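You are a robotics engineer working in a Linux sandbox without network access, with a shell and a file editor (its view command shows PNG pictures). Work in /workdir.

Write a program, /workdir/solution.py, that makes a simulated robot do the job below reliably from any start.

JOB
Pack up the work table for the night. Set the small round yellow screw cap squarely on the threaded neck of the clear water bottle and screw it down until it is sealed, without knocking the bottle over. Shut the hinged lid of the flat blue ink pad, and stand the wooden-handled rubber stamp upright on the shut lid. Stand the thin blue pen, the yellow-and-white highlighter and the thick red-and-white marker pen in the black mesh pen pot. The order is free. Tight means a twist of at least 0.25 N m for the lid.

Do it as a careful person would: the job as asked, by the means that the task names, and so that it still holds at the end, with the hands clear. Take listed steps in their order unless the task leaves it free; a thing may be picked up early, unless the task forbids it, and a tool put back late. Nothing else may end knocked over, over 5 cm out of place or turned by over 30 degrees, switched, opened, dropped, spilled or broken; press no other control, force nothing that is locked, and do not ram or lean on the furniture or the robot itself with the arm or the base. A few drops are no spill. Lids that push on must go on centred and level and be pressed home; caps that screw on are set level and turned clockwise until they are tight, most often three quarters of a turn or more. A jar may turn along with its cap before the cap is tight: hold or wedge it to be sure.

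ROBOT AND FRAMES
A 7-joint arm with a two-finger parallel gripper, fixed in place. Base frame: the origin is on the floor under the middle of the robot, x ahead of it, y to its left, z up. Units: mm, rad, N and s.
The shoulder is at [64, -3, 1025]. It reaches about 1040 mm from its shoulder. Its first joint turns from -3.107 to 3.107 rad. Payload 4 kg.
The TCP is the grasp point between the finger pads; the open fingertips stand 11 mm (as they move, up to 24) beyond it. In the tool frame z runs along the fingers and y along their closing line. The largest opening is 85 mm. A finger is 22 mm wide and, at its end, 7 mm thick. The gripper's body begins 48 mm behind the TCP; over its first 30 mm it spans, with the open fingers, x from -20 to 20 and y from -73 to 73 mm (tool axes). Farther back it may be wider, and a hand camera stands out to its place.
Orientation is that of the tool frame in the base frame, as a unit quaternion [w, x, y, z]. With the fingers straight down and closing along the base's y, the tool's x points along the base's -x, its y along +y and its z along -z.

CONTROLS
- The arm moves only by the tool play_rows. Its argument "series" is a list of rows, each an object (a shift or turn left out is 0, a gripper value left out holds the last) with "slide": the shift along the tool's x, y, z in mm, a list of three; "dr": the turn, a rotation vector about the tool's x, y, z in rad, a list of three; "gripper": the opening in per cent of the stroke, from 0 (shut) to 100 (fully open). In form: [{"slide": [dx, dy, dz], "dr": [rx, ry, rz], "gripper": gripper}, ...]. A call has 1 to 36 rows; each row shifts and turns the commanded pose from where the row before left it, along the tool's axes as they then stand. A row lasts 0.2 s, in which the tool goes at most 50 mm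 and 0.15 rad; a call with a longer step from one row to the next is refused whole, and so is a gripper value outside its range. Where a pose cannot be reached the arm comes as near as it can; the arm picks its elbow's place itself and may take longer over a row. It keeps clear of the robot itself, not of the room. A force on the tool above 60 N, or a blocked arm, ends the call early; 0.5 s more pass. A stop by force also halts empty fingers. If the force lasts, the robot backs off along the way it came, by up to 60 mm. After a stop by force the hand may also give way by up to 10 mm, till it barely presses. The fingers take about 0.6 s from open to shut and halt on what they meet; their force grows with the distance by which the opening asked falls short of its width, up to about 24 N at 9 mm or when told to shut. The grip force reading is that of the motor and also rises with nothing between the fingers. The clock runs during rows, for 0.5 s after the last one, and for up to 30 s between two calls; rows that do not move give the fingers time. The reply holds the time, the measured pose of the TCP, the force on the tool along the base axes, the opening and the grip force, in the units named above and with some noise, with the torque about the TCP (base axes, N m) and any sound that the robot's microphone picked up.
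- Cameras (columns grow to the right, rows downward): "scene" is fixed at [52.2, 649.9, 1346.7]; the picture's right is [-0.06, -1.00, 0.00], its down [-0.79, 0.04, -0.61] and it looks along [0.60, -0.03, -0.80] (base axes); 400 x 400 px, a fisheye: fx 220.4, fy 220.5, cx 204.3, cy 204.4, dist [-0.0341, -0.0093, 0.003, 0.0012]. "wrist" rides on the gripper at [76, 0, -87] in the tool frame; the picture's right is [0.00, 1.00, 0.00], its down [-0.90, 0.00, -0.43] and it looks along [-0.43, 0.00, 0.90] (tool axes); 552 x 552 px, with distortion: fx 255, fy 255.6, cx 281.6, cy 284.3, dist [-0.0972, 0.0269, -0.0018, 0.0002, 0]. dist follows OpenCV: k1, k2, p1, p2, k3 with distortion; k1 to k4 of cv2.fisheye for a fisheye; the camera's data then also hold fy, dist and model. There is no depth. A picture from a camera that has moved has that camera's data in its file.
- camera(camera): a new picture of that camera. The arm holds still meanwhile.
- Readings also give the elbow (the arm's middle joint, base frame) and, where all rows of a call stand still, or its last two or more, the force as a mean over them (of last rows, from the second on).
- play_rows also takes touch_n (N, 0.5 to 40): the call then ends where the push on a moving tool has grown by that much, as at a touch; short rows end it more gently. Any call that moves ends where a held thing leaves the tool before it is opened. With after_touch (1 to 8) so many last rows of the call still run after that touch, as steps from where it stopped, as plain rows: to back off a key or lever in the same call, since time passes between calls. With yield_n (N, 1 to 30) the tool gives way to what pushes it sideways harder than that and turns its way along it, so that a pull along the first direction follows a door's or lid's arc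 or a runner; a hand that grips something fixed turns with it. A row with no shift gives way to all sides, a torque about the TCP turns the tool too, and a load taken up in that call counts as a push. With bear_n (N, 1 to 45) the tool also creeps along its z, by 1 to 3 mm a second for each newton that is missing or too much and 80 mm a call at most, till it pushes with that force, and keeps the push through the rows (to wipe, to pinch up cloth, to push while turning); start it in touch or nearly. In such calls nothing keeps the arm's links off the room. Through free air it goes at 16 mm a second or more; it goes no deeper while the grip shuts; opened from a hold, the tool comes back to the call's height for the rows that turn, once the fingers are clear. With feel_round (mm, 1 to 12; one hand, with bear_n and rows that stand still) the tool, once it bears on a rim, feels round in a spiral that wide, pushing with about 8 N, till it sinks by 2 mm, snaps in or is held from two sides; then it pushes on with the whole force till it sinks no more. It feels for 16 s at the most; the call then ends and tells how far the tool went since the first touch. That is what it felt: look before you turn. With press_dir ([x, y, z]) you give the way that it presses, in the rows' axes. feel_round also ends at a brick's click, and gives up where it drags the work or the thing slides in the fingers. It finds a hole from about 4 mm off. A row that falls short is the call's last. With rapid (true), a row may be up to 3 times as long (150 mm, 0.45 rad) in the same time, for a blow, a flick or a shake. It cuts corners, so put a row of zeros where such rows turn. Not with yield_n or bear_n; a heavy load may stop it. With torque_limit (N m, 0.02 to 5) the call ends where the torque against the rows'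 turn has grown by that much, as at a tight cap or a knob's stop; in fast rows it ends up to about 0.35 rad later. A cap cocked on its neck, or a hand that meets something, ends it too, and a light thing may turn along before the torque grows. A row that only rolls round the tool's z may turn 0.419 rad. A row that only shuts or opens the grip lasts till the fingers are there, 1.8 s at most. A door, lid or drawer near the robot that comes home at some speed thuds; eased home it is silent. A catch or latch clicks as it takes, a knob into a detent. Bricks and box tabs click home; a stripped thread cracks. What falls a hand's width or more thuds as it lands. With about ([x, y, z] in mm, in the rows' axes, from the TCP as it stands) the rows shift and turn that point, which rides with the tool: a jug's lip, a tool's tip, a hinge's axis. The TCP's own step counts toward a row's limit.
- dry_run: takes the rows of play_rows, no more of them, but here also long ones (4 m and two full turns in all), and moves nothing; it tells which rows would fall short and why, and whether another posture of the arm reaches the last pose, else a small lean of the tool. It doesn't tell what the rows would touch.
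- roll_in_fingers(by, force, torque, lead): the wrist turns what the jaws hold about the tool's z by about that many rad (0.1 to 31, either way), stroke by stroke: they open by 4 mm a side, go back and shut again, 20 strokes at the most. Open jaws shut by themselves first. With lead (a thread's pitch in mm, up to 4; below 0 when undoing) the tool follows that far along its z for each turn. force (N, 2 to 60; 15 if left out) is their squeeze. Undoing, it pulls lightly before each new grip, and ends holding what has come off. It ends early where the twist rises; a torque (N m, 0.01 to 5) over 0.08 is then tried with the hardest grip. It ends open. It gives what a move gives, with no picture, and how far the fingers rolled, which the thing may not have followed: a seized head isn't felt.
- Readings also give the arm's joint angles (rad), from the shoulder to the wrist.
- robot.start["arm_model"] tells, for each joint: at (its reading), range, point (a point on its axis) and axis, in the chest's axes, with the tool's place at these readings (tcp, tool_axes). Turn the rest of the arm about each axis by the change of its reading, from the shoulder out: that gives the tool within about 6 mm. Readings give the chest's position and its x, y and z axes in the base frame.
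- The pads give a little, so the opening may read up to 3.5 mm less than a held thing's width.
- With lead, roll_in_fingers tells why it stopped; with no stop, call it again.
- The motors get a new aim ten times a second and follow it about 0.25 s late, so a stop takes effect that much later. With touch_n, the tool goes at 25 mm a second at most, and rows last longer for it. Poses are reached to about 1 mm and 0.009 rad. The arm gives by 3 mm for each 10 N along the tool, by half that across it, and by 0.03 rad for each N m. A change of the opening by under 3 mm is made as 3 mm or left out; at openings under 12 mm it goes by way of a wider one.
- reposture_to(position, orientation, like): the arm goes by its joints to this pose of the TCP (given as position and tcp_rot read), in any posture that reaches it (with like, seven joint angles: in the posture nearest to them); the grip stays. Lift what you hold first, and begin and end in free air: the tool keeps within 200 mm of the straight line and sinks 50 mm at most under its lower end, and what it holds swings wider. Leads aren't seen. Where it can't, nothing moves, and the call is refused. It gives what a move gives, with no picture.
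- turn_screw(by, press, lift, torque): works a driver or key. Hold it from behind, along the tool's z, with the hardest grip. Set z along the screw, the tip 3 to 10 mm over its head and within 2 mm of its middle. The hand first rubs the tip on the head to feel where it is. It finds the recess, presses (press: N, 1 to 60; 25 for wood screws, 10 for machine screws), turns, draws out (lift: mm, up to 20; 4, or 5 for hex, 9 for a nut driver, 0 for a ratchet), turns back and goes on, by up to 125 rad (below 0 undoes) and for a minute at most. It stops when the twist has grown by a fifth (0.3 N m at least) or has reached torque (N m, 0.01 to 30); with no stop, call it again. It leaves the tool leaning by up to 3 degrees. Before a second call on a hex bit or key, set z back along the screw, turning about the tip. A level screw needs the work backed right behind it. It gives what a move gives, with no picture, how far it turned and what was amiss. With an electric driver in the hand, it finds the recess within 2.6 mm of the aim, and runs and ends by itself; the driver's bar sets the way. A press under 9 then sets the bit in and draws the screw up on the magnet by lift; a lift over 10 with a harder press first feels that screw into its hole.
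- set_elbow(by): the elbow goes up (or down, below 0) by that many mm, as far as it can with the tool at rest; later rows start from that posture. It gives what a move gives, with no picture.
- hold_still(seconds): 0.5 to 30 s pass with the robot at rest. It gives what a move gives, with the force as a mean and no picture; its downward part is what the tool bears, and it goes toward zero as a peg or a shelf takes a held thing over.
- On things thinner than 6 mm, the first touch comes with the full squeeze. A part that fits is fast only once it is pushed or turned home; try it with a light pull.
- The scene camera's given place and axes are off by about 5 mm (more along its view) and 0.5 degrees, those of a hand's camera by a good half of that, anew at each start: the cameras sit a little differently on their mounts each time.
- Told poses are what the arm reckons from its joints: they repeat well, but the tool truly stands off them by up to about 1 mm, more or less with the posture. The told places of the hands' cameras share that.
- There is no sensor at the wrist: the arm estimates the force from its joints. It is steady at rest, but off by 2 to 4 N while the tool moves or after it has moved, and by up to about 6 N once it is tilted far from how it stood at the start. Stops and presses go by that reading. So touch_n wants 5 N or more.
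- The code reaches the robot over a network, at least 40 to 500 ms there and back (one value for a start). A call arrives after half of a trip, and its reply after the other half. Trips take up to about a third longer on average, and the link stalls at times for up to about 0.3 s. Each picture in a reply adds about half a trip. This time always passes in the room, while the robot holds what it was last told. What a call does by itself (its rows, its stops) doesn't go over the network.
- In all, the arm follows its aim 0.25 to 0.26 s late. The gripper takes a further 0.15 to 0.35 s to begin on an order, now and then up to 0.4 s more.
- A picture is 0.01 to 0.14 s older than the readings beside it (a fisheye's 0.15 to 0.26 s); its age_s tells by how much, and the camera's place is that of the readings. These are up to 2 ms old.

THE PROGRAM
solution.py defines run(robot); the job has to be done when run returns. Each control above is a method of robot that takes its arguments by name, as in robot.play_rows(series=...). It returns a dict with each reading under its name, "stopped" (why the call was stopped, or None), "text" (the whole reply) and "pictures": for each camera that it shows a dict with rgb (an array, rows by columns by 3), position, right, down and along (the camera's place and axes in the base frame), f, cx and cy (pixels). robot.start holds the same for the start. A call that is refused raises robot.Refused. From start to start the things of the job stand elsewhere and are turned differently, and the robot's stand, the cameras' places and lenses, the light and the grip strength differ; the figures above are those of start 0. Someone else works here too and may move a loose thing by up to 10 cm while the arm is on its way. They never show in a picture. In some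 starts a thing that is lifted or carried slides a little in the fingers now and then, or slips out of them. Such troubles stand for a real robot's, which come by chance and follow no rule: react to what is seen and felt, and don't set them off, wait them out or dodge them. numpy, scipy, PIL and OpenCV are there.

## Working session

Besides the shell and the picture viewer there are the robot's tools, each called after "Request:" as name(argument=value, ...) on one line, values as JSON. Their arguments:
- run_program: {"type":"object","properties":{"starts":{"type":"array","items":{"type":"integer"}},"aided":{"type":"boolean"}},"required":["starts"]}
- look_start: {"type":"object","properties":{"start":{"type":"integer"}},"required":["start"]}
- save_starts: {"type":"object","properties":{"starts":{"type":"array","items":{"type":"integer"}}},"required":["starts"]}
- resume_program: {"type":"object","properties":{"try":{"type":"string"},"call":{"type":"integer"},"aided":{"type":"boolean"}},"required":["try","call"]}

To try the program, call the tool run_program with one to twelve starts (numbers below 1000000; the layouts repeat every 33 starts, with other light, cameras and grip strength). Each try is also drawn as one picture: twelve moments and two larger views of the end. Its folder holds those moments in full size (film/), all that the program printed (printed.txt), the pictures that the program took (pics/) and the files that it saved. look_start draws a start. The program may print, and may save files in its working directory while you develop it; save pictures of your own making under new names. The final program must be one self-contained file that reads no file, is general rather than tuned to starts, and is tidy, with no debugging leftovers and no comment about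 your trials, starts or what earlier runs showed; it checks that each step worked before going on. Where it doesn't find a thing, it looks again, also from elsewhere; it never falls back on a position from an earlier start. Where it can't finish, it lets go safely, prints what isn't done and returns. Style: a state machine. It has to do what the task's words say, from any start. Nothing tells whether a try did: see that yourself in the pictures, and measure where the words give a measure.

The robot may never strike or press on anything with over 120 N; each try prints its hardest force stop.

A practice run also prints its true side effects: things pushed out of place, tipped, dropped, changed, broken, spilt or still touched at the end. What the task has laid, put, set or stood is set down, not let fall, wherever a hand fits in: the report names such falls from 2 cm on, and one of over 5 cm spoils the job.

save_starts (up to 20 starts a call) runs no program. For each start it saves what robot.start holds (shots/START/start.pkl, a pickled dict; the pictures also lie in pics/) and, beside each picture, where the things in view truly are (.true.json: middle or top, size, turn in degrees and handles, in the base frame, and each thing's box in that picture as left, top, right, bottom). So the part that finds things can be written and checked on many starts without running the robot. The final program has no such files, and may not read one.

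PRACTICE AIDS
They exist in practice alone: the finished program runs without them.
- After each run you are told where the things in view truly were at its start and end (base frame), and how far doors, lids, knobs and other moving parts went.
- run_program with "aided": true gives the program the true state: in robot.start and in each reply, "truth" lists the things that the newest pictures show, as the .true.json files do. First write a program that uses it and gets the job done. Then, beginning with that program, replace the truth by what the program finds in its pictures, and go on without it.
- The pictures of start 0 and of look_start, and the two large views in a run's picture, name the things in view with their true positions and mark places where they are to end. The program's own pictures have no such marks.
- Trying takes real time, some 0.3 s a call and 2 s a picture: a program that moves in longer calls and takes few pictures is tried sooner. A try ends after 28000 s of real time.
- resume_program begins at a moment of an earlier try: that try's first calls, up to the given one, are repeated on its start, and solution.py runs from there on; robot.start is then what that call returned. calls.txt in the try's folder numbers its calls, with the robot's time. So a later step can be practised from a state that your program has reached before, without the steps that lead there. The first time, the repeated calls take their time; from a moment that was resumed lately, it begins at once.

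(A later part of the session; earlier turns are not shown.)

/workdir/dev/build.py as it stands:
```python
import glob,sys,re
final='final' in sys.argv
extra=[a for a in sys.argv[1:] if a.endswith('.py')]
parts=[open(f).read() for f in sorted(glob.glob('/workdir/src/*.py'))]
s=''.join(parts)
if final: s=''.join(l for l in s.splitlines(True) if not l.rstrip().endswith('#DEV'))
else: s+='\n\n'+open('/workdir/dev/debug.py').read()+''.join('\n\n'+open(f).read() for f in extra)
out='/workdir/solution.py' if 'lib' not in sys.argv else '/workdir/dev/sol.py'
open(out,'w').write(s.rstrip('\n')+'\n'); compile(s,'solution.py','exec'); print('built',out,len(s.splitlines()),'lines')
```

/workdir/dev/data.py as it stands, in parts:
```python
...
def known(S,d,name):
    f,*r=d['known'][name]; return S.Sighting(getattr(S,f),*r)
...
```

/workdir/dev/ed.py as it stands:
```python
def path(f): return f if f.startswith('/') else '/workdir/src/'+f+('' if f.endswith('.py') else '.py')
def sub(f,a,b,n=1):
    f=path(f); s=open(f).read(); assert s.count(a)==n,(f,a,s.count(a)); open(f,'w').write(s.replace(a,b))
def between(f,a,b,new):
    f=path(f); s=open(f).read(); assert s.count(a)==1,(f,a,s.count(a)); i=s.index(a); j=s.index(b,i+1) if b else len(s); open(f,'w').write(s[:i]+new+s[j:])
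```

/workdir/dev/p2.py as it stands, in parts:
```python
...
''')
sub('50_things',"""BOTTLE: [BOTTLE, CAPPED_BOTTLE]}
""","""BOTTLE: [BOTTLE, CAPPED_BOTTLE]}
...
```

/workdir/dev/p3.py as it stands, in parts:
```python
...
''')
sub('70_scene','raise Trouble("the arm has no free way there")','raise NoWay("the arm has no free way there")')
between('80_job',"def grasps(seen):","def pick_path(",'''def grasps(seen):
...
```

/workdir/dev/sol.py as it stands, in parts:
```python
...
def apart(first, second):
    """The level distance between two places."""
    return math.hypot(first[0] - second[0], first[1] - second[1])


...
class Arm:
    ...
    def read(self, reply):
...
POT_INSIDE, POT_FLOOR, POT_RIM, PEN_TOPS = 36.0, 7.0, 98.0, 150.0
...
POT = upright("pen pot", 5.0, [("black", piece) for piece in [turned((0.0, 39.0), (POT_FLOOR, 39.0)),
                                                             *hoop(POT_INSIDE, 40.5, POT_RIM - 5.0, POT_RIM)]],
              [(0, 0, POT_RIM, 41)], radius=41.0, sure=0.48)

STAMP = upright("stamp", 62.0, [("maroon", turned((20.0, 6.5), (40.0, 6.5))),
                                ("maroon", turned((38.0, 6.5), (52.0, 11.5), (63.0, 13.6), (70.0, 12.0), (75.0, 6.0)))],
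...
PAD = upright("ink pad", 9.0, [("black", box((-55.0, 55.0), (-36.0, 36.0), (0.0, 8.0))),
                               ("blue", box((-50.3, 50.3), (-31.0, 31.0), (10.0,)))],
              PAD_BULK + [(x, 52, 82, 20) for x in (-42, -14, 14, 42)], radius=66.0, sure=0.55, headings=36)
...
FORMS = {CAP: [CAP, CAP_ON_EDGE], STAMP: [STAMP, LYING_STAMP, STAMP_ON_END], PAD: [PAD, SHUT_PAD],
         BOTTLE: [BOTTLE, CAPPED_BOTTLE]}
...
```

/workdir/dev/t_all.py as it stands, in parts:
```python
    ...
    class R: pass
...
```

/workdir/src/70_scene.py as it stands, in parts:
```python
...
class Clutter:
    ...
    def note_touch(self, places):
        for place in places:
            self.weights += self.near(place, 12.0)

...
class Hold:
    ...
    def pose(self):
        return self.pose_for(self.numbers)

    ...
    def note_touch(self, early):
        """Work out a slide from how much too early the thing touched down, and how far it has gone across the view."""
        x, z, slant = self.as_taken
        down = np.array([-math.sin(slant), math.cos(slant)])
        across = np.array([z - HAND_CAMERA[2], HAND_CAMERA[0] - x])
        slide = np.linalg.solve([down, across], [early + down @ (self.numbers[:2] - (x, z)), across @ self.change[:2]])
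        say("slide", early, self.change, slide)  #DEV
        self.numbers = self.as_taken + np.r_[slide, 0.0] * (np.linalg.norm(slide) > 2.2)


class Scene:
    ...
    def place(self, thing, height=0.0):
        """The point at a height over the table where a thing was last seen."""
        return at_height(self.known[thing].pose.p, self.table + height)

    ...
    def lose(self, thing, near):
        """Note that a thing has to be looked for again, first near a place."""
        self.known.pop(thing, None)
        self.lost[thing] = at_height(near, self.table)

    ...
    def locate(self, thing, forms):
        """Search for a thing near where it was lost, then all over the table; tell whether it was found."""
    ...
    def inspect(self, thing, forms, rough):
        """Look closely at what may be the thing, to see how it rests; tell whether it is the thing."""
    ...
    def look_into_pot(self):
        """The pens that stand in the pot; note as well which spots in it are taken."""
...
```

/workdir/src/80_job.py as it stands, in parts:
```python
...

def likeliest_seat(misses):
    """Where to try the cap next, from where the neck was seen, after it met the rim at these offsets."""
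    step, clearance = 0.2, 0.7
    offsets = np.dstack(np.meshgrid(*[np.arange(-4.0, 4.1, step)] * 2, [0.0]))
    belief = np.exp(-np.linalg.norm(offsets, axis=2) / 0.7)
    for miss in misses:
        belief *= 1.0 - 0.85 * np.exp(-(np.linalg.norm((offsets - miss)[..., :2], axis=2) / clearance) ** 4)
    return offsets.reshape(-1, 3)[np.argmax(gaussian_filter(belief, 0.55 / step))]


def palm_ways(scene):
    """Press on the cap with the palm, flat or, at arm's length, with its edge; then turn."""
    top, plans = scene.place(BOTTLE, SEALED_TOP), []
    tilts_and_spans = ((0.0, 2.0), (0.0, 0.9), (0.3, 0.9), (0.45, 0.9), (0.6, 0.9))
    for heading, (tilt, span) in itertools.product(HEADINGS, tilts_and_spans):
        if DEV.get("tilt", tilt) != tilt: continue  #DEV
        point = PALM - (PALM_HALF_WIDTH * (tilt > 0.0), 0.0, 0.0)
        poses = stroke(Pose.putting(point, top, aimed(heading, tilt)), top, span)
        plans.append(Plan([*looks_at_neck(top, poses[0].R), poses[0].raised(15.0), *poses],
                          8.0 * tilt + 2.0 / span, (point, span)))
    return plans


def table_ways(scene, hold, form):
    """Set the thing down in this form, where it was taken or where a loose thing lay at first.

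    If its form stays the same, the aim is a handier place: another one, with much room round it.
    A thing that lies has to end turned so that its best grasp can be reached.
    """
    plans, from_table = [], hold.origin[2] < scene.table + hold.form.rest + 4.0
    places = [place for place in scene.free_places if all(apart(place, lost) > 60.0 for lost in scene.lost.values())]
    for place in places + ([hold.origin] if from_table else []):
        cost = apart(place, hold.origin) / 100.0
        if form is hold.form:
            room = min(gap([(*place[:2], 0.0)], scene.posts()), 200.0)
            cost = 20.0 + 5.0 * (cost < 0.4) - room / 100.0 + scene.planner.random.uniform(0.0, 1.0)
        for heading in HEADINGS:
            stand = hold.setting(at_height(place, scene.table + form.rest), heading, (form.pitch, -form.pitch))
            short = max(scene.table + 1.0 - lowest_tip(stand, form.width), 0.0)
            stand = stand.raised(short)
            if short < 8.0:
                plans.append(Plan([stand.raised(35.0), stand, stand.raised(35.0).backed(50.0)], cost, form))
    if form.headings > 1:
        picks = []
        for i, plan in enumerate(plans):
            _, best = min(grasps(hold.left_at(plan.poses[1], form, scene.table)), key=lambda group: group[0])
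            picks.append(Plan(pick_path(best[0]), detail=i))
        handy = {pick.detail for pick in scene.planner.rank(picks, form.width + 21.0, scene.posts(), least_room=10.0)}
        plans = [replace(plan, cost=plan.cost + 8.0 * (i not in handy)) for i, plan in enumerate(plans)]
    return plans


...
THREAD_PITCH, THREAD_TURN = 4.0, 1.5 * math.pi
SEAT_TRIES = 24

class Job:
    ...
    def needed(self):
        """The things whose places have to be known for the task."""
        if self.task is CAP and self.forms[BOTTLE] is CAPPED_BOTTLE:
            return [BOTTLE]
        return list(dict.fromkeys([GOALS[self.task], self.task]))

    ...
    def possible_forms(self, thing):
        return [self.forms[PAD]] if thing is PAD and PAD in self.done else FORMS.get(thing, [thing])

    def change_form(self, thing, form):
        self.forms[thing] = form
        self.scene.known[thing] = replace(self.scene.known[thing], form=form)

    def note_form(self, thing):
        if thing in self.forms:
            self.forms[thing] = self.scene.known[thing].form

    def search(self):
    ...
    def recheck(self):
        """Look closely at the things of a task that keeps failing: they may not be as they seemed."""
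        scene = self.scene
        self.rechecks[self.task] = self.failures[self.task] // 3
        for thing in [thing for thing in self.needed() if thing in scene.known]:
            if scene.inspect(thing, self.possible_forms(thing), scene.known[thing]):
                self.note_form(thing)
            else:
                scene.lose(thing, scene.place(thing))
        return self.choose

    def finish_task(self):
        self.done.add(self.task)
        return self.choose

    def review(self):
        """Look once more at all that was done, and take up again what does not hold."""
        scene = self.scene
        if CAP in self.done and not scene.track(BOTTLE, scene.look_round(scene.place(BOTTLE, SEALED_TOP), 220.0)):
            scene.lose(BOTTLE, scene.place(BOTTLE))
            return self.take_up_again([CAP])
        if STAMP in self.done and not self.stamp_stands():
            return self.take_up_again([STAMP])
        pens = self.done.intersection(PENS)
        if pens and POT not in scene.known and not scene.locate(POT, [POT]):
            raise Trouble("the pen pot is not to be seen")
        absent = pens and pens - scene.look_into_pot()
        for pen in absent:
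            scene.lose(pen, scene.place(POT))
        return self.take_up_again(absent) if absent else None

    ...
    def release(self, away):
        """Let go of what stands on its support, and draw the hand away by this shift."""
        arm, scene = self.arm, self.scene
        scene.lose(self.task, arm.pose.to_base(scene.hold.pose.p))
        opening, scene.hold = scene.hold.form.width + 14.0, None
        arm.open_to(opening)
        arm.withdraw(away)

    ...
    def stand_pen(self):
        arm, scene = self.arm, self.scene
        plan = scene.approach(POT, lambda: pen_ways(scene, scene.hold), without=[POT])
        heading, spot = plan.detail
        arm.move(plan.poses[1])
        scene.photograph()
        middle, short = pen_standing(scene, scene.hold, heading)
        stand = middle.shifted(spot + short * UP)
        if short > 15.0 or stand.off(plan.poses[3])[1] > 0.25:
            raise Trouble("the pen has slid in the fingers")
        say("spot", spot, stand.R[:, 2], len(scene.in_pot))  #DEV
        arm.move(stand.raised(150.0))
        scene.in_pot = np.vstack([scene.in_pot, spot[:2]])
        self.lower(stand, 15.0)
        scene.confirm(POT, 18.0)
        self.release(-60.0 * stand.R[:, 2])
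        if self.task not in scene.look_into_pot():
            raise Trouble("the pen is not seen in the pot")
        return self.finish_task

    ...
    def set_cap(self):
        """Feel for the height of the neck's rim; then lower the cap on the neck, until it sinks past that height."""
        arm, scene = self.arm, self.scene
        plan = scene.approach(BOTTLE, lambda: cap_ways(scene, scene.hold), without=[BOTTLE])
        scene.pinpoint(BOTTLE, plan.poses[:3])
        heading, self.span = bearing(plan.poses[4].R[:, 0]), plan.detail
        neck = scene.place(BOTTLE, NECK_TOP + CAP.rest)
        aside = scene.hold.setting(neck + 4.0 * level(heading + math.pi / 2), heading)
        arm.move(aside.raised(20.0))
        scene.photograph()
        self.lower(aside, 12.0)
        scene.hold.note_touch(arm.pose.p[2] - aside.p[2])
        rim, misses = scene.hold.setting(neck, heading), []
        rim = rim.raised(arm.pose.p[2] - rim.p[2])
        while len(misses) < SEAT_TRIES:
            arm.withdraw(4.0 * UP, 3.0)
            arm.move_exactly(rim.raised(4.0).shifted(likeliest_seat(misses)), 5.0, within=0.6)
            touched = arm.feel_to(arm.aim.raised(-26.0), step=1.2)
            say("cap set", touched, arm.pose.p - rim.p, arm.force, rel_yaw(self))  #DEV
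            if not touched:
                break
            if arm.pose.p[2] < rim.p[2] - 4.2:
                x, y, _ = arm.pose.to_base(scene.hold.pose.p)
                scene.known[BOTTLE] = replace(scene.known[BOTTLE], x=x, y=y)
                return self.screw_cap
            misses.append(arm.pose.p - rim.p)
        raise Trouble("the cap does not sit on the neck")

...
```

```bash
cd /workdir && grep -v "\] go\|== choose\|== finish\|== recover\|way out\|inspect" runs/048_start7/log.txt | cut -c1-150 | awk -F'[][]' '$2>=1429' | grep -v "== nudge\|== pick stamp\|== recheck\|STAMP\|PAD" | head -60; grep -h "slide\|^.*held CAP" runs/047_start2[04]/log.txt | cut -c1-130 | tail -16
```

```text
[1429] grip 17.60 [1.14,-0.09,-0.69]
[1429] held MARKER 0.80 bias [-0.91,4.14,-0.02] change [0.,0.,0.] px 2.2 true [0.87,-0.52,1.66] v142
[1432] == stand_pen marker pen
[1441] held MARKER 0.81 bias [-0.91,4.14,-0.02] change [-2.18,-1.16,-0.02] px 4.0 true [2.9,-0.59,1.69] v143
[1441] find POT 0.63/0.00 [728.5,55.7]    err 1.5,1.7 v143 
[1444] held MARKER 0.66 bias [-0.91,4.14,-0.02] change [-2.85,1.33,-0.02] px 1.5 true [3.85,0.58,0.74] v144
[1444] spot [13.8,-11.6,0.] [0.16,0.9,-0.41] 50
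[1452] MOVED pen [741.0, 55.0, 844.0] -> [734.0, 59.0, 843.0] 67.00 78.00 55
[1452] lowered True [0.5,-1.1,43.2] [1.9,0.5,0.6]
[1452] TROUBLE it did not touch down where it should
[1457] == stand_pen marker pen
[1461] held MARKER 0.81 bias [-0.91,4.14,-0.02] change [-1.84,-0.76,-0.02] px 1.5 true [2.95,-0.21,1.24] v145
[1461] find POT 0.60/0.00 [728.7,54.5]    err 1.7,0.5 v145 
[1464] held MARKER 0.68 bias [-0.91,4.14,-0.02] change [-2.59,0.05,-0.02] px 1.1 true [3.8,0.57,1.19] v146
[1464] spot [-9.,0.,0.] [0.46,0.79,-0.41] 51
[1470] MOVED pen pot [727.0, 54.0, 829.0] -> [720.0, 46.0, 829.0] 164.00 170.00 0
[1470] MOVED highlighter [714.0, 48.0, 848.0] -> [708.0, 38.0, 848.0] 100.00 103.00 154
[1470] lowered True [-0.1,-0.8,67.4] [1.8,-0.2,0.2]
[1470] TROUBLE it did not touch down where it should
[1475] == put_down marker pen
[1491] lowered True [0.14,0.03,-0.95] [1.1,0.9,1.5]
[1514] find POT 0.63/0.00 [719.8,44.7]    err -0.2,-1.3 v148 
[1523] find MARKER 0.78/0.00 [388.8,-143.3] 219   err 0.1,1.0,0.1 tilt 90 v150 
[1528] TROUBLE the arm has no free way there
[1532] TROUBLE the arm has no free way there
[1536] TROUBLE the arm has no free way there
[1567] == pick marker pen
[1580] find MARKER 0.80/0.00 [389.4,-142.9] 220   err 0.6,1.4,0.1 tilt 90 v155 
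[1584] confirm marker pen 1.00 0.80 0.15 0.00 v156
[1589] came down True 0.00 [1.,0.5,1.7]
[1592] grip 17.60 [1.73,-0.7,0.28]
[1592] held MARKER 0.82 bias [-0.95,3.51,-0.01] change [0.,0.,0.] px 2.1 true [1.15,-0.69,0.69] v157
[1595] == stand_pen marker pen
[1603] held MARKER 0.82 bias [-0.95,3.51,-0.01] change [-1.41,-0.03,-0.01] px 2.4 true [3.16,-0.18,0.58] v158
[1603] find POT 0.63/0.00 [721.8,46.3]    err 1.8,0.3 v158 
[1606] held MARKER 0.67 bias [-0.95,3.51,-0.01] change [-2.07,1.58,-0.02] px 0.9 true [3.57,0.27,-0.21] v159
[1606] spot [-16.9,-6.2,0.] [0.46,0.79,-0.41] 52
[1614] MOVED pen [729.0, 53.0, 844.0] -> [720.0, 36.0, 844.0] 100.00 111.00 61
[1614] MOVED pen pot [720.0, 46.0, 829.0] -> [710.0, 26.0, 829.0] 170.00 -176.00 0
[1614] MOVED highlighter [708.0, 38.0, 848.0] -> [704.0, 8.0, 851.0] 103.00 97.00 163
[1616] lowered True [-0.29,-0.16,7.76] [0.9,0.8,-0.5]
[1616] held MARKER 0.32 bias [-0.95,3.51,-0.01] change [-2.78,5.92,-0.02] px 2.5 true [3.52,-0.31,-0.51] v160
[1616] confirm pen pot 0.84 0.57 20.08 0.00 v160
[1616] TROUBLE the pen pot has moved
[1622] == stand_pen marker pen
[1627] held MARKER 0.81 bias [-0.95,3.51,-0.01] change [-1.34,0.58,-0.02] px 1.0 true [2.56,0.1,1.26] v161
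[1627] find POT 0.56/0.00 [711.9,27.1]    err 1.9,1.1 v161 
[1629] held MARKER 0.80 bias [-0.95,3.51,-0.01] change [-0.9,0.61,-0.02] px 0.8 true [2.95,-0.5,0.77] v162
[1629] find POT 0.55/0.00 [712.3,26.9]    err 2.3,0.9 v162 
[1633] held MARKER 0.68 bias [-0.95,3.51,-0.01] change [-2.14,1.37,-0.01] px 2.3 true [3.39,-0.7,-0.78] v163
[1633] spot [9.,15.6,0.] [0.45,0.78,-0.42] 53
[1646] lowered True [1.02,1.22,-2.86] [0.9,1.2,0.6]
[1646] held MARKER -0.11 bias [-0.95,3.51,-0.01] change [-18.,28.5,-0.5] px 18.8 true [4.19,0.18,-0.57] v164
[1646] confirm pen pot 0.85 0.57 2.19 0.00 v164
[1666] find POT 0.51/0.01 [710.5,25.5]    err 0.5,-0.5 v166 
[1666] in pot {'marker pen': 937, 'highlighter': 858, 'thin pen': 562} 53
[1666] == review 
[1673] find CAPPED_BOTTLE 0.98/0.00 [584.8,92.8]    err -0.2,-1.2 v168 
[1680] find POT 0.52/0.00 [710.6,25.4]    err 0.6,-0.6 v170 
[1680] in pot {'marker pen': 956, 'highlighter': 933, 'thin pen': 405} 56
[388] held CAP 0.98 bias [0.45,-0.57,-0.02] change [0.,0.,0.] px 0.2 true [0.23,-0.42,-0.23] v50
[431] held CAP 0.98 bias [0.14,0.26,0.] change [0.,0.,0.] px 0.6 true [-0.44,0.45,-0.33] v57
[442] held CAP 0.97 bias [0.14,0.26,0.] change [-3.54,2.16,-0.03] px 3.2 true [0.25,0.23,0.57] v58
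[445] held CAP 0.98 bias [0.14,0.26,0.] change [-3.51,1.96,-0.02] px 0.2 true [0.42,0.13,0.26] v59
[450] held CAP 0.95 bias [0.14,0.26,0.] change [-3.12,2.78,-0.03] px 1.7 true [-0.07,-0.18,-1.03] v60
[456] held CAP 0.90 bias [0.14,0.26,0.] change [-2.29,0.96,0.03] px 1.3 true [-0.14,0.48,-0.93] v61
[457] held CAP 0.94 bias [0.14,0.26,0.] change [-1.85,0.36,0.06] px 0.5 true [0.6,0.16,-0.33] v62
[461] slide -0.70 [-1.85,0.36,0.06] [-1.08,-0.7]
[376] held CAP 0.97 bias [-0.8,-0.55,0.04] change [0.,0.,0.] px 1.8 true [-0.32,0.18,-0.13] v43
[384] held CAP 0.95 bias [-0.8,-0.55,0.04] change [-0.04,0.13,-0.02] px 0.3 true [0.04,-0.17,0.17] v44
[388] held CAP 0.94 bias [-0.8,-0.55,0.04] change [0.33,-0.41,-0.09] px 0.8 true [0.04,0.3,0.07] v45
[394] held CAP 0.92 bias [-0.8,-0.55,0.04] change [0.66,-0.23,-0.08] px 0.8 true [-0.46,-0.2,0.77] v46
[400] held CAP 0.91 bias [-0.8,-0.55,0.04] change [1.4,-0.08,-0.04] px 1.5 true [0.03,-0.33,0.47] v47
[402] held CAP 0.87 bias [-0.8,-0.55,0.04] change [0.93,0.38,-0.05] px 0.4 true [-0.34,-0.16,1.07] v48
[406] slide -0.00 [0.93,0.38,-0.05] [1.2,-0.]
```

```bash
cd /workdir && python3 - <<'EOF'
import glob,re,numpy as np
for f in sorted(glob.glob('runs/04[1-8]*/log.txt')):
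    L=open(f).read().split('\n'); tries=[]; sl=None
    for l in L:
        if '] slide' in l: sl=l.split('slide ')[1]; tries=[]
        if '] pinpoint' in l: pp=l
        m=re.search(r'cap set True \[([^\]]*)\]',l)
        if m: tries.append([float(x) for x in m[1].split(',')])
        if ('== screw_cap' in l or 'does not sit' in l):
            if len(tries)>2: print(f.split('/')[1],len(tries),tries[-1],'slide',sl,pp[pp.index('pinpoint')+9:][:75])
            else: print(len(tries),end=' ')
EOF
cat dev/t_stamp.py
```

```text
1 041_start3 17 [1.55, -3.26, 5.8] slide None [591.8,36.7,0.9,1.] 0.18 [0.54, 0.59, 0.69] [592.0, 36.0, 886.0] axis [0.,-
041_start3 18 [0.3, 0.97, -0.7] slide None [592.,36.7,0.9,1.] 0.19 [0.53, 0.57, 0.7] [592.0, 36.0, 886.0] axis [0.,0.,
1 1 1 041_start9 17 [1.58, -2.66, 5.9] slide None [400.8,32.8,0.6,0.6] 0.24 [0.49, 0.55, 0.63] [400.0, 33.0, 886.0] axis [0.,
041_start9 18 [-0.02, 0.11, -1.4] slide None [400.9,32.6,0.7,0.5] 0.27 [0.48, 0.54, 0.63] [400.0, 33.0, 886.0] axis [-0.
1 043_start29 4 [-2.11, 0.12, -6.7] slide -0.20 [-0.33,0.72,0.11] [0.36,-0.32] [582.3,252.2,-0.2,1.1] 0.28 [0.57, 0.74, 0.86] [581.0, 252.0, 886.0] axis [
1 1 2 1 1 1 1 044_start19 5 [0.38, -1.03, -6.5] slide -0.00 [-0.45,2.82,0.05] [1.17,0.72] [537.,254.,0.5,1.3] 0.12 [0.66, 0.53, 0.5] [537.0, 253.0, 886.0] axis [0.16
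1 1 1 1 1 1 1 1 2 1 047_start20 7 [0.5, -1.59, -6.5] slide -0.70 [-1.85,0.36,0.06] [-1.08,-0.7] [353.,97.2,0.3,1.4] 0.22 [0.54, 0.64, 0.7] [353.0, 96.0, 886.0] axis [-0.,0
1 1 047_start24 11 [1.58, -0.26, -6.7] slide -0.00 [0.93,0.38,-0.05] [1.2,-0.] [523.5,77.8,1.,0.7] 0.02 [0.57, 0.66, 0.75] [524.0, 78.0, 886.0] axis [0.,0
1 1 1 1 1 1 1 048_start7 24 [-1.65, -1.39, -0.5] slide -1.20 [-1.21,-2.71,0.03] [-2.3,-1.21] [583.9,94.8,0.2,1.2] 0.11 [0.59, 0.72, 0.78] [584.0, 95.0, 886.0] axis [-0.
1 1 import sys; sys.path.insert(0,'dev')
from t_all import *
import os
rng=np.random.default_rng(1)
kind=sys.argv[1]
for n in map(int,sys.argv[2:]):
  res=[]
  for form in {'stamp':(S.LYING_STAMP,S.STAMP_ON_END),'cap':(S.CAP,S.OPEN_CAP,S.CAP_ON_EDGE),'pen':S.PENS}[kind]:
    j=job_for(n); sc=j.scene; out=[]; j.change_form(S.PAD,S.SHUT_PAD); sc.planner.front=min(k.x for k in sc.known.values())+20
    j.task=thing={'stamp':S.STAMP,'cap':S.CAP,'pen':form}[kind]
    if thing not in sc.known: continue
    a,b=sc.place(thing),sc.place(S.GOALS[thing]); sc.known.pop(thing)
    if kind!='stamp': sc.known[S.STAMP]=S.Sighting(S.STAMP,*sc.place(S.PAD)[:2],795.5); sc.in_pot=np.zeros((1,2))+15
    if kind=='cap':
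        for p in S.PENS: sc.known.pop(p,None)
    for _ in range(100):
        p=a+rng.uniform(0,1)*(b-a)+rng.normal(0,50,3); seen=S.Sighting(form,p[0],p[1],780.,rng.uniform(0,6.28) if form.headings>1 else 0)
        if min(S.apart(o,q)-q[2]-o[2] for q in sc.posts() for o in form.posts_at(seen.pose))>3: break
    sc.known[thing]=seen; near=min((S.apart(o,q)-q[2]-o[2],t.name[:6]) for t in (S.BOTTLE,S.POT,S.PAD) for q in sc.known[t].form.posts_at(sc.known[t].pose) for o in form.posts_at(seen.pose))
    for i in range(8):
        sc.arm.width=thing.width+21
        plan=step(j,'pick',j.pick_ways,[thing],out)
        if not plan:
            sc.arm.width=0.; plan=step(j,'nudge',lambda:S.nudge_ways(sc,thing),[thing],out)
            if not plan: res.append('NUDGEFAIL(%.0f %s)'%near); break
            d=(plan.poses[4].p-plan.poses[2].p)*.85; k=sc.known[thing]; sc.known[thing]=replace(k,x=k.x+d[0],y=k.y+d[1]); res.append('nudge'); continue
        hold=sc.hold=S.Hold(sc.known.pop(thing),plan.poses[-3]); sc.arm.width=thing.width
        if plan.detail!=j.put_down:
            ways,touched,_=j.deliveries(hold.form)[0]
            p2=step(j,'set',lambda:ways(sc,hold),touched,out); res.append('ok(%.2f)'%hold.numbers[2] if p2 else 'SETFAIL'); break
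        p2=step(j,'down',lambda:S.righting_ways(sc,hold)+S.table_ways(sc,hold,hold.form),[],out)
        if not p2: res.append('DOWNFAIL'); break
        x,y,_=p2.poses[1].to_base(hold.pose.p); res.append('same' if p2.detail is hold.form else 'turn')
        sc.known[thing]=hold.left_at(p2.poses[1],p2.detail,780.); sc.hold=None
    res.append('|')
  print(n,' '.join(res),flush=True)
```

```bash
cd /workdir && cat > dev/t_seat.py <<'EOF'
import numpy as np
from scipy.ndimage import gaussian_filter
step=.2; O=np.dstack(np.meshgrid(*[np.arange(-4.4,4.5,step)]*2)); R=np.linalg.norm(O,axis=2)
def sim(scale,keep,cl,blur,N=500):
    rng=np.random.default_rng(0); out=[]
    for _ in range(N):
        e=rng.normal(0,rng.choice([.6,1.1,1.8],p=[.3,.5,.2]),2); b=np.exp(-R/scale)
        for k in range(1,41):
            a=O.reshape(-1,2)[np.argmax(gaussian_filter(b,blur/step))]+rng.normal(0,.3,2)
            if np.linalg.norm(a+rng.normal(0,.15,2)-e)<.8: break
            b=b*(1-keep*np.exp(-(np.linalg.norm(O-a,axis=2)/cl)**4))
        out.append(k)
    out=np.array(out); return out.mean().round(1),[(out>n).mean().round(3) for n in (8,16,24,32)]
for p in ((.7,.85,.7,.55),(1.,.9,.8,.55),(1.2,.95,.8,.5),(1.,.97,.85,.45),(1.5,.95,.8,.5)): print(p,*sim(*p))
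EOF
python3 dev/t_seat.py; cat dev/par.sh; sed -n 1,40p dev/t_all.py
```

```text
(0.7, 0.85, 0.7, 0.55) 8.3 [np.float64(0.29), np.float64(0.16), np.float64(0.09), np.float64(0.07)]
(1.0, 0.9, 0.8, 0.55) 6.6 [np.float64(0.244), np.float64(0.11), np.float64(0.058), np.float64(0.03)]
(1.2, 0.95, 0.8, 0.5) 7.3 [np.float64(0.258), np.float64(0.12), np.float64(0.064), np.float64(0.038)]
(1.0, 0.97, 0.85, 0.45) 7.5 [np.float64(0.258), np.float64(0.134), np.float64(0.076), np.float64(0.052)]
(1.5, 0.95, 0.8, 0.5) 7.6 [np.float64(0.268), np.float64(0.126), np.float64(0.084), np.float64(0.058)]
#!/bin/bash
python3 "$@" $(seq 0 2 32) > /tmp/a.txt & python3 "$@" $(seq 1 2 32) > /tmp/b.txt; wait; cat /tmp/a.txt /tmp/b.txt | sort -n
import sys; sys.path.insert(0,'dev')
import pickle, json, time, math, glob, numpy as np
import sol as S
from dataclasses import replace
S.DEV["quiet"]=True
def layout(n):
    T={}
    for f in glob.glob('shots/%d/pics/*.true.json'%n):
        T.update({t['name']:t for t in json.load(open(f))['things']})
    for run in sorted(glob.glob('runs/*_start*')):
        if int(run.split('start')[1])%33==n:
            for g in sorted(glob.glob(run+'/v00[1-6]_*.pkl')):
                for k,t in pickle.load(open(g,'rb')).get('truth',{}).items(): T.setdefault(k,t)
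    if 'ink pad' not in T: print(n,'no pad'); T['ink pad']={'centre':[450,600,786],'yaw':0}
    return T
def job_for(n):
    class R: pass
    r=R(); r.start=pickle.load(open('shots/%d/start.pkl'%n,'rb')); r.Refused=Exception
    j=S.Job(r); sc=j.scene; sc.planner.table=780.; T=layout(n)
    def put(form,name,off=0.,h=0.,**k):
        if name not in T: return
        c=np.array(T[name]['centre'],float); s=S.Sighting(form,c[0],c[1],780.,h,**k)
        c=c-off*s.pose.R[:,2]; sc.known[form]=replace(s,x=c[0],y=c[1])
    put(S.BOTTLE,'water bottle'); put(S.POT,'pen pot'); put(S.STAMP,'rubber stamp'); put(S.CAP,'lid')
    if S.CAP not in sc.known and 'marker pen' in T:
        m=T['marker pen']['centre']; sc.known[S.CAP]=S.Sighting(S.CAP,m[0]+69,m[1]+351,780.)
    put(S.PAD,'ink pad',h=math.radians(T['ink pad']['yaw']),lid=1.92)
    put(S.MARKER,'marker pen',-7.5,-math.pi/2); put(S.HIGHLIGHTER,'highlighter',-6.8,-math.pi/2)
    put(S.THIN_PEN,'pen',0,math.radians(T['pen']['yaw']+180) if 'pen' in T else 0)
    sc.planner.fence=max([820.]+[k.x+145 for k in sc.known.values()])
    sc.free_places=[s.pose.p for t,s in sc.known.items() if t.width]
    def take(q,pose): sc.arm.q=q; sc.arm.pose=sc.arm.aim=pose; j.hops+=1; return True
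    sc.arm.take_posture=take; j.hops=0
    return j
def step(j,name,ways,without,out):
    sc=j.scene; t=time.process_time(); j.hops=0
    try: plan=sc.go(ways(),without)
    except S.Trouble: out.append('%s FAIL'%name); return None
    q=sc.arm.q[None]
    for p in plan.poses: q,_=sc.planner.kinematics.solve(p.p[None],p.R[None],q,6)
```

```bash
cd /workdir && python3 - <<'EOF'
import sys; sys.path.insert(0,'dev')
from ed import *
# filled pot
sub('50_things','''              [(0, 0, POT_RIM, 41)], radius=41.0, sure=0.48)
''','''              [(0, 0, POT_RIM, 41)], radius=41.0, sure=0.48)
FILLED_POT = replace(POT, sure=0.34)
''')
sub('80_job','''        self.release(-60.0 * stand.R[:, 2])
        if self.task not in scene.look_into_pot():''','''        self.release(-60.0 * stand.R[:, 2])
        self.change_form(POT, FILLED_POT)
        if self.task not in scene.look_into_pot():''')
sub('80_job','''        return [self.forms[PAD]] if thing is PAD and PAD in self.done else FORMS.get(thing, [thing])
''','''        settled = thing is POT or thing is PAD and PAD in self.done
        return [self.forms[thing]] if settled else FORMS.get(thing, [thing])
''')
sub('80_job','not scene.locate(POT, [POT])','not scene.locate(POT, self.possible_forms(POT))')
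# recheck also searches
between('80_job','''        for thing in [thing for thing in self.needed() if thing in scene.known]:''','''    def finish_task''','''        for thing in self.needed():
            forms = self.possible_forms(thing)
            if thing in scene.known and not scene.inspect(thing, forms, scene.known[thing]):
                scene.lose(thing, scene.place(thing))
            if thing in scene.known or scene.locate(thing, forms):
                self.note_form(thing)
        return self.choose

''')
sub('80_job','apart(place, lost) > 60.0','apart(place, lost) > 100.0')
# seat search
between('80_job','def likeliest_seat','def palm_ways','''def likeliest_seat(misses, doubt):
    """Where to try the cap next, from where it should sit, after it met the rim at these offsets.

    If it has not slid in the fingers as supposed, it should sit at the offset doubt.
    """
    step, clearance = 0.2, 0.8
    offsets = np.dstack(np.meshgrid(*[np.arange(-5.0, 5.1, step)] * 2, [0.0]))

    def distances(offset):
        return np.linalg.norm((offsets - offset)[..., :2], axis=2)

    belief = np.exp(-distances(0.0)) + 0.4 * bool(misses) * np.exp(-distances(doubt))
    for miss in misses:
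        belief *= 1.0 - 0.9 * np.exp(-(distances(miss) / clearance) ** 4)
    return offsets.reshape(-1, 3)[np.argmax(gaussian_filter(belief, 0.55 / step))]


''')
sub('80_job','        scene.hold.note_touch(arm.pose.p[2] - aside.p[2])\n','        doubt = -aside.R @ scene.hold.note_touch(arm.pose.p[2] - aside.p[2])\n')
sub('80_job','likeliest_seat(misses))','likeliest_seat(misses, doubt))')
sub('80_job','SEAT_TRIES = 24','SEAT_TRIES = 28')
between('70_scene','''        """Work out a slide from how much too early''','''        x, z, slant = self.as_taken
        down''','''        """Work out a slide from how much too early the thing touched down, and how far it has gone across the view.

        A small one is taken for no slide. Return how far off the thing is, in tool axes, if that choice is wrong.
        """
''')
sub('70_scene','''        self.numbers = self.as_taken + np.r_[slide, 0.0] * (np.linalg.norm(slide) > 2.2)
''','''        slid = np.linalg.norm(slide) > 2.2
        self.numbers = self.as_taken + np.r_[slide, 0.0] * slid
        return np.insert(-slide if slid else slide, 1, 0.0)
''')
EOF
sed -i 's/    if min(S.apart(o,q)-q\[2\]-o\[2\] for q in sc.posts() for o in form.posts_at(seen.pose))>3: break/    if min(S.apart(o,q)-q[2]-o[2] for q in sc.posts() for o in form.posts_at(seen.pose))>1 and (not os.environ.get("NEAR") or S.gap(form.posts_at(seen.pose),[q for q in sc.posts() if q[3]>860])<20): break/; s/for _ in range(100):/for _ in range(1000):/; s/res.append(.nudge.); continue/res.append("nudge%d"%np.linalg.norm(d)); continue/; s/for i in range(8):/for i in range(10):/' dev/t_stamp.py
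python3 dev/build.py lib; time NEAR=1 bash dev/par.sh dev/t_stamp.py cap > /tmp/cap0.txt; grep -o "NUDGEFAIL\|DOWNFAIL\|SETFAIL\|ok" /tmp/cap0.txt | sort | uniq -c; grep "FAIL" /tmp/cap0.txt | cut -c1-170
```

```text
built /workdir/dev/sol.py 2142 lines
      1 DOWNFAIL
     10 NUDGEFAIL
     88 ok
2 same ok(0.00) | turn turn ok(0.00) | NUDGEFAIL(9 bottle) |
3 same ok(0.00) | turn turn ok(0.00) | NUDGEFAIL(6 bottle) |
6 same ok(0.00) | turn turn ok(0.00) | NUDGEFAIL(5 bottle) |
7 NUDGEFAIL(1 ink pa) | turn turn ok(0.00) | nudge63 same turn ok(0.00) |
8 same ok(0.00) | NUDGEFAIL(11 bottle) | NUDGEFAIL(19 pen po) |
13 same ok(0.00) | turn DOWNFAIL | nudge63 turn ok(-0.30) |
16 NUDGEFAIL(2 bottle) | same turn turn ok(0.00) | same turn ok(0.00) |
19 same ok(0.00) | NUDGEFAIL(13 bottle) | nudge63 nudge63 same turn ok(0.00) |
26 same ok(0.00) | NUDGEFAIL(3 bottle) | same turn ok(0.00) |
31 same ok(0.40) | NUDGEFAIL(9 bottle) | nudge63 nudge63 same turn ok(0.40) |
real	1m19.682s
user	2m26.675s
sys	0m0.551s
```

```bash
cd /workdir && ls && wc -l src/* && ls dev runs | tr '\n' ' '
```

```text
bak
dev
pics
runs
shots
solution.py
src
src_v1
start0
tab.py
    28 src/00_head.py
    90 src/10_geometry.py
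   215 src/20_arm.py
   177 src/30_planner.py
   149 src/40_camera.py
   127 src/50_things.py
   181 src/60_finding.py
   352 src/70_scene.py
   754 src/80_job.py
  2073 total
dev: base.py build.py data.py debug.py e1.py e10.py e11.py e12.py e13.py e2.py e3.py e4.py e5.py e6.py e7.py e8.py e9.py ed.py kin.py lg.sh lint.py m.py m2.py mont.py p1.py p2.py p3.py par.sh show.py sol.py t_all.py t_cal.py t_cal2.py t_cal3.py t_capheld.py t_clut.py t_col.py t_dbg.py t_esc.py t_find.py t_flip.py t_geo.py t_lidcol.py t_neck.py t_pad.py t_palm.py t_pin.py t_pin2.py t_ref.py t_ringz.py t_seat.py t_stamp.py t_stiff.py t_stiff2.py t_tall.py tight.py tr.sh x.py  runs: 003_start0 004_start0 005_start0 006_start0 007_start0 008_start0 009_start0 010_start0 011_start0 012_start0 012_start1 012_start10 012_start2 012_start3 012_start4 012_start5 012_start6 012_start7 012_start8 012_start9 013_start43 014_start0 015_start1 015_start12 016_start1 016_start12 017_start1 017_start12 018_start12 018_start31 019_start12 019_start31 020_start1 021_start1 021_start12 021_start31 022_start1 023_start31 024_start1 024_start12 024_start31 025_start12 026_start1 027_start12 028_start12 029_start12 030_start1 031_start1 032_start12 033_start12 034_start0 034_start1 034_start12 034_start31 035_start12 036_start12 037_start0 037_start12 037_start26 037_start5 038_start26 039_start0 039_start26 039_start5 040_start2 040_start7 041_start2 041_start3 041_start4 041_start6 041_start8 041_start9 042_start3 043_start23 043_start29 043_start3 043_start4 043_start6 043_start9 044_start11 044_start13 044_start16 044_start19 044_start21 044_start28 044_start45 044_start59 045_start4 046_start4 047_start14 047_start15 047_start17 047_start18 047_start20 047_start21 047_start22 047_start24 047_start25 047_start27 047_start30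 047_start32 048_start10 048_start12 048_start2 048_start24 048_start7 048_start8 
```

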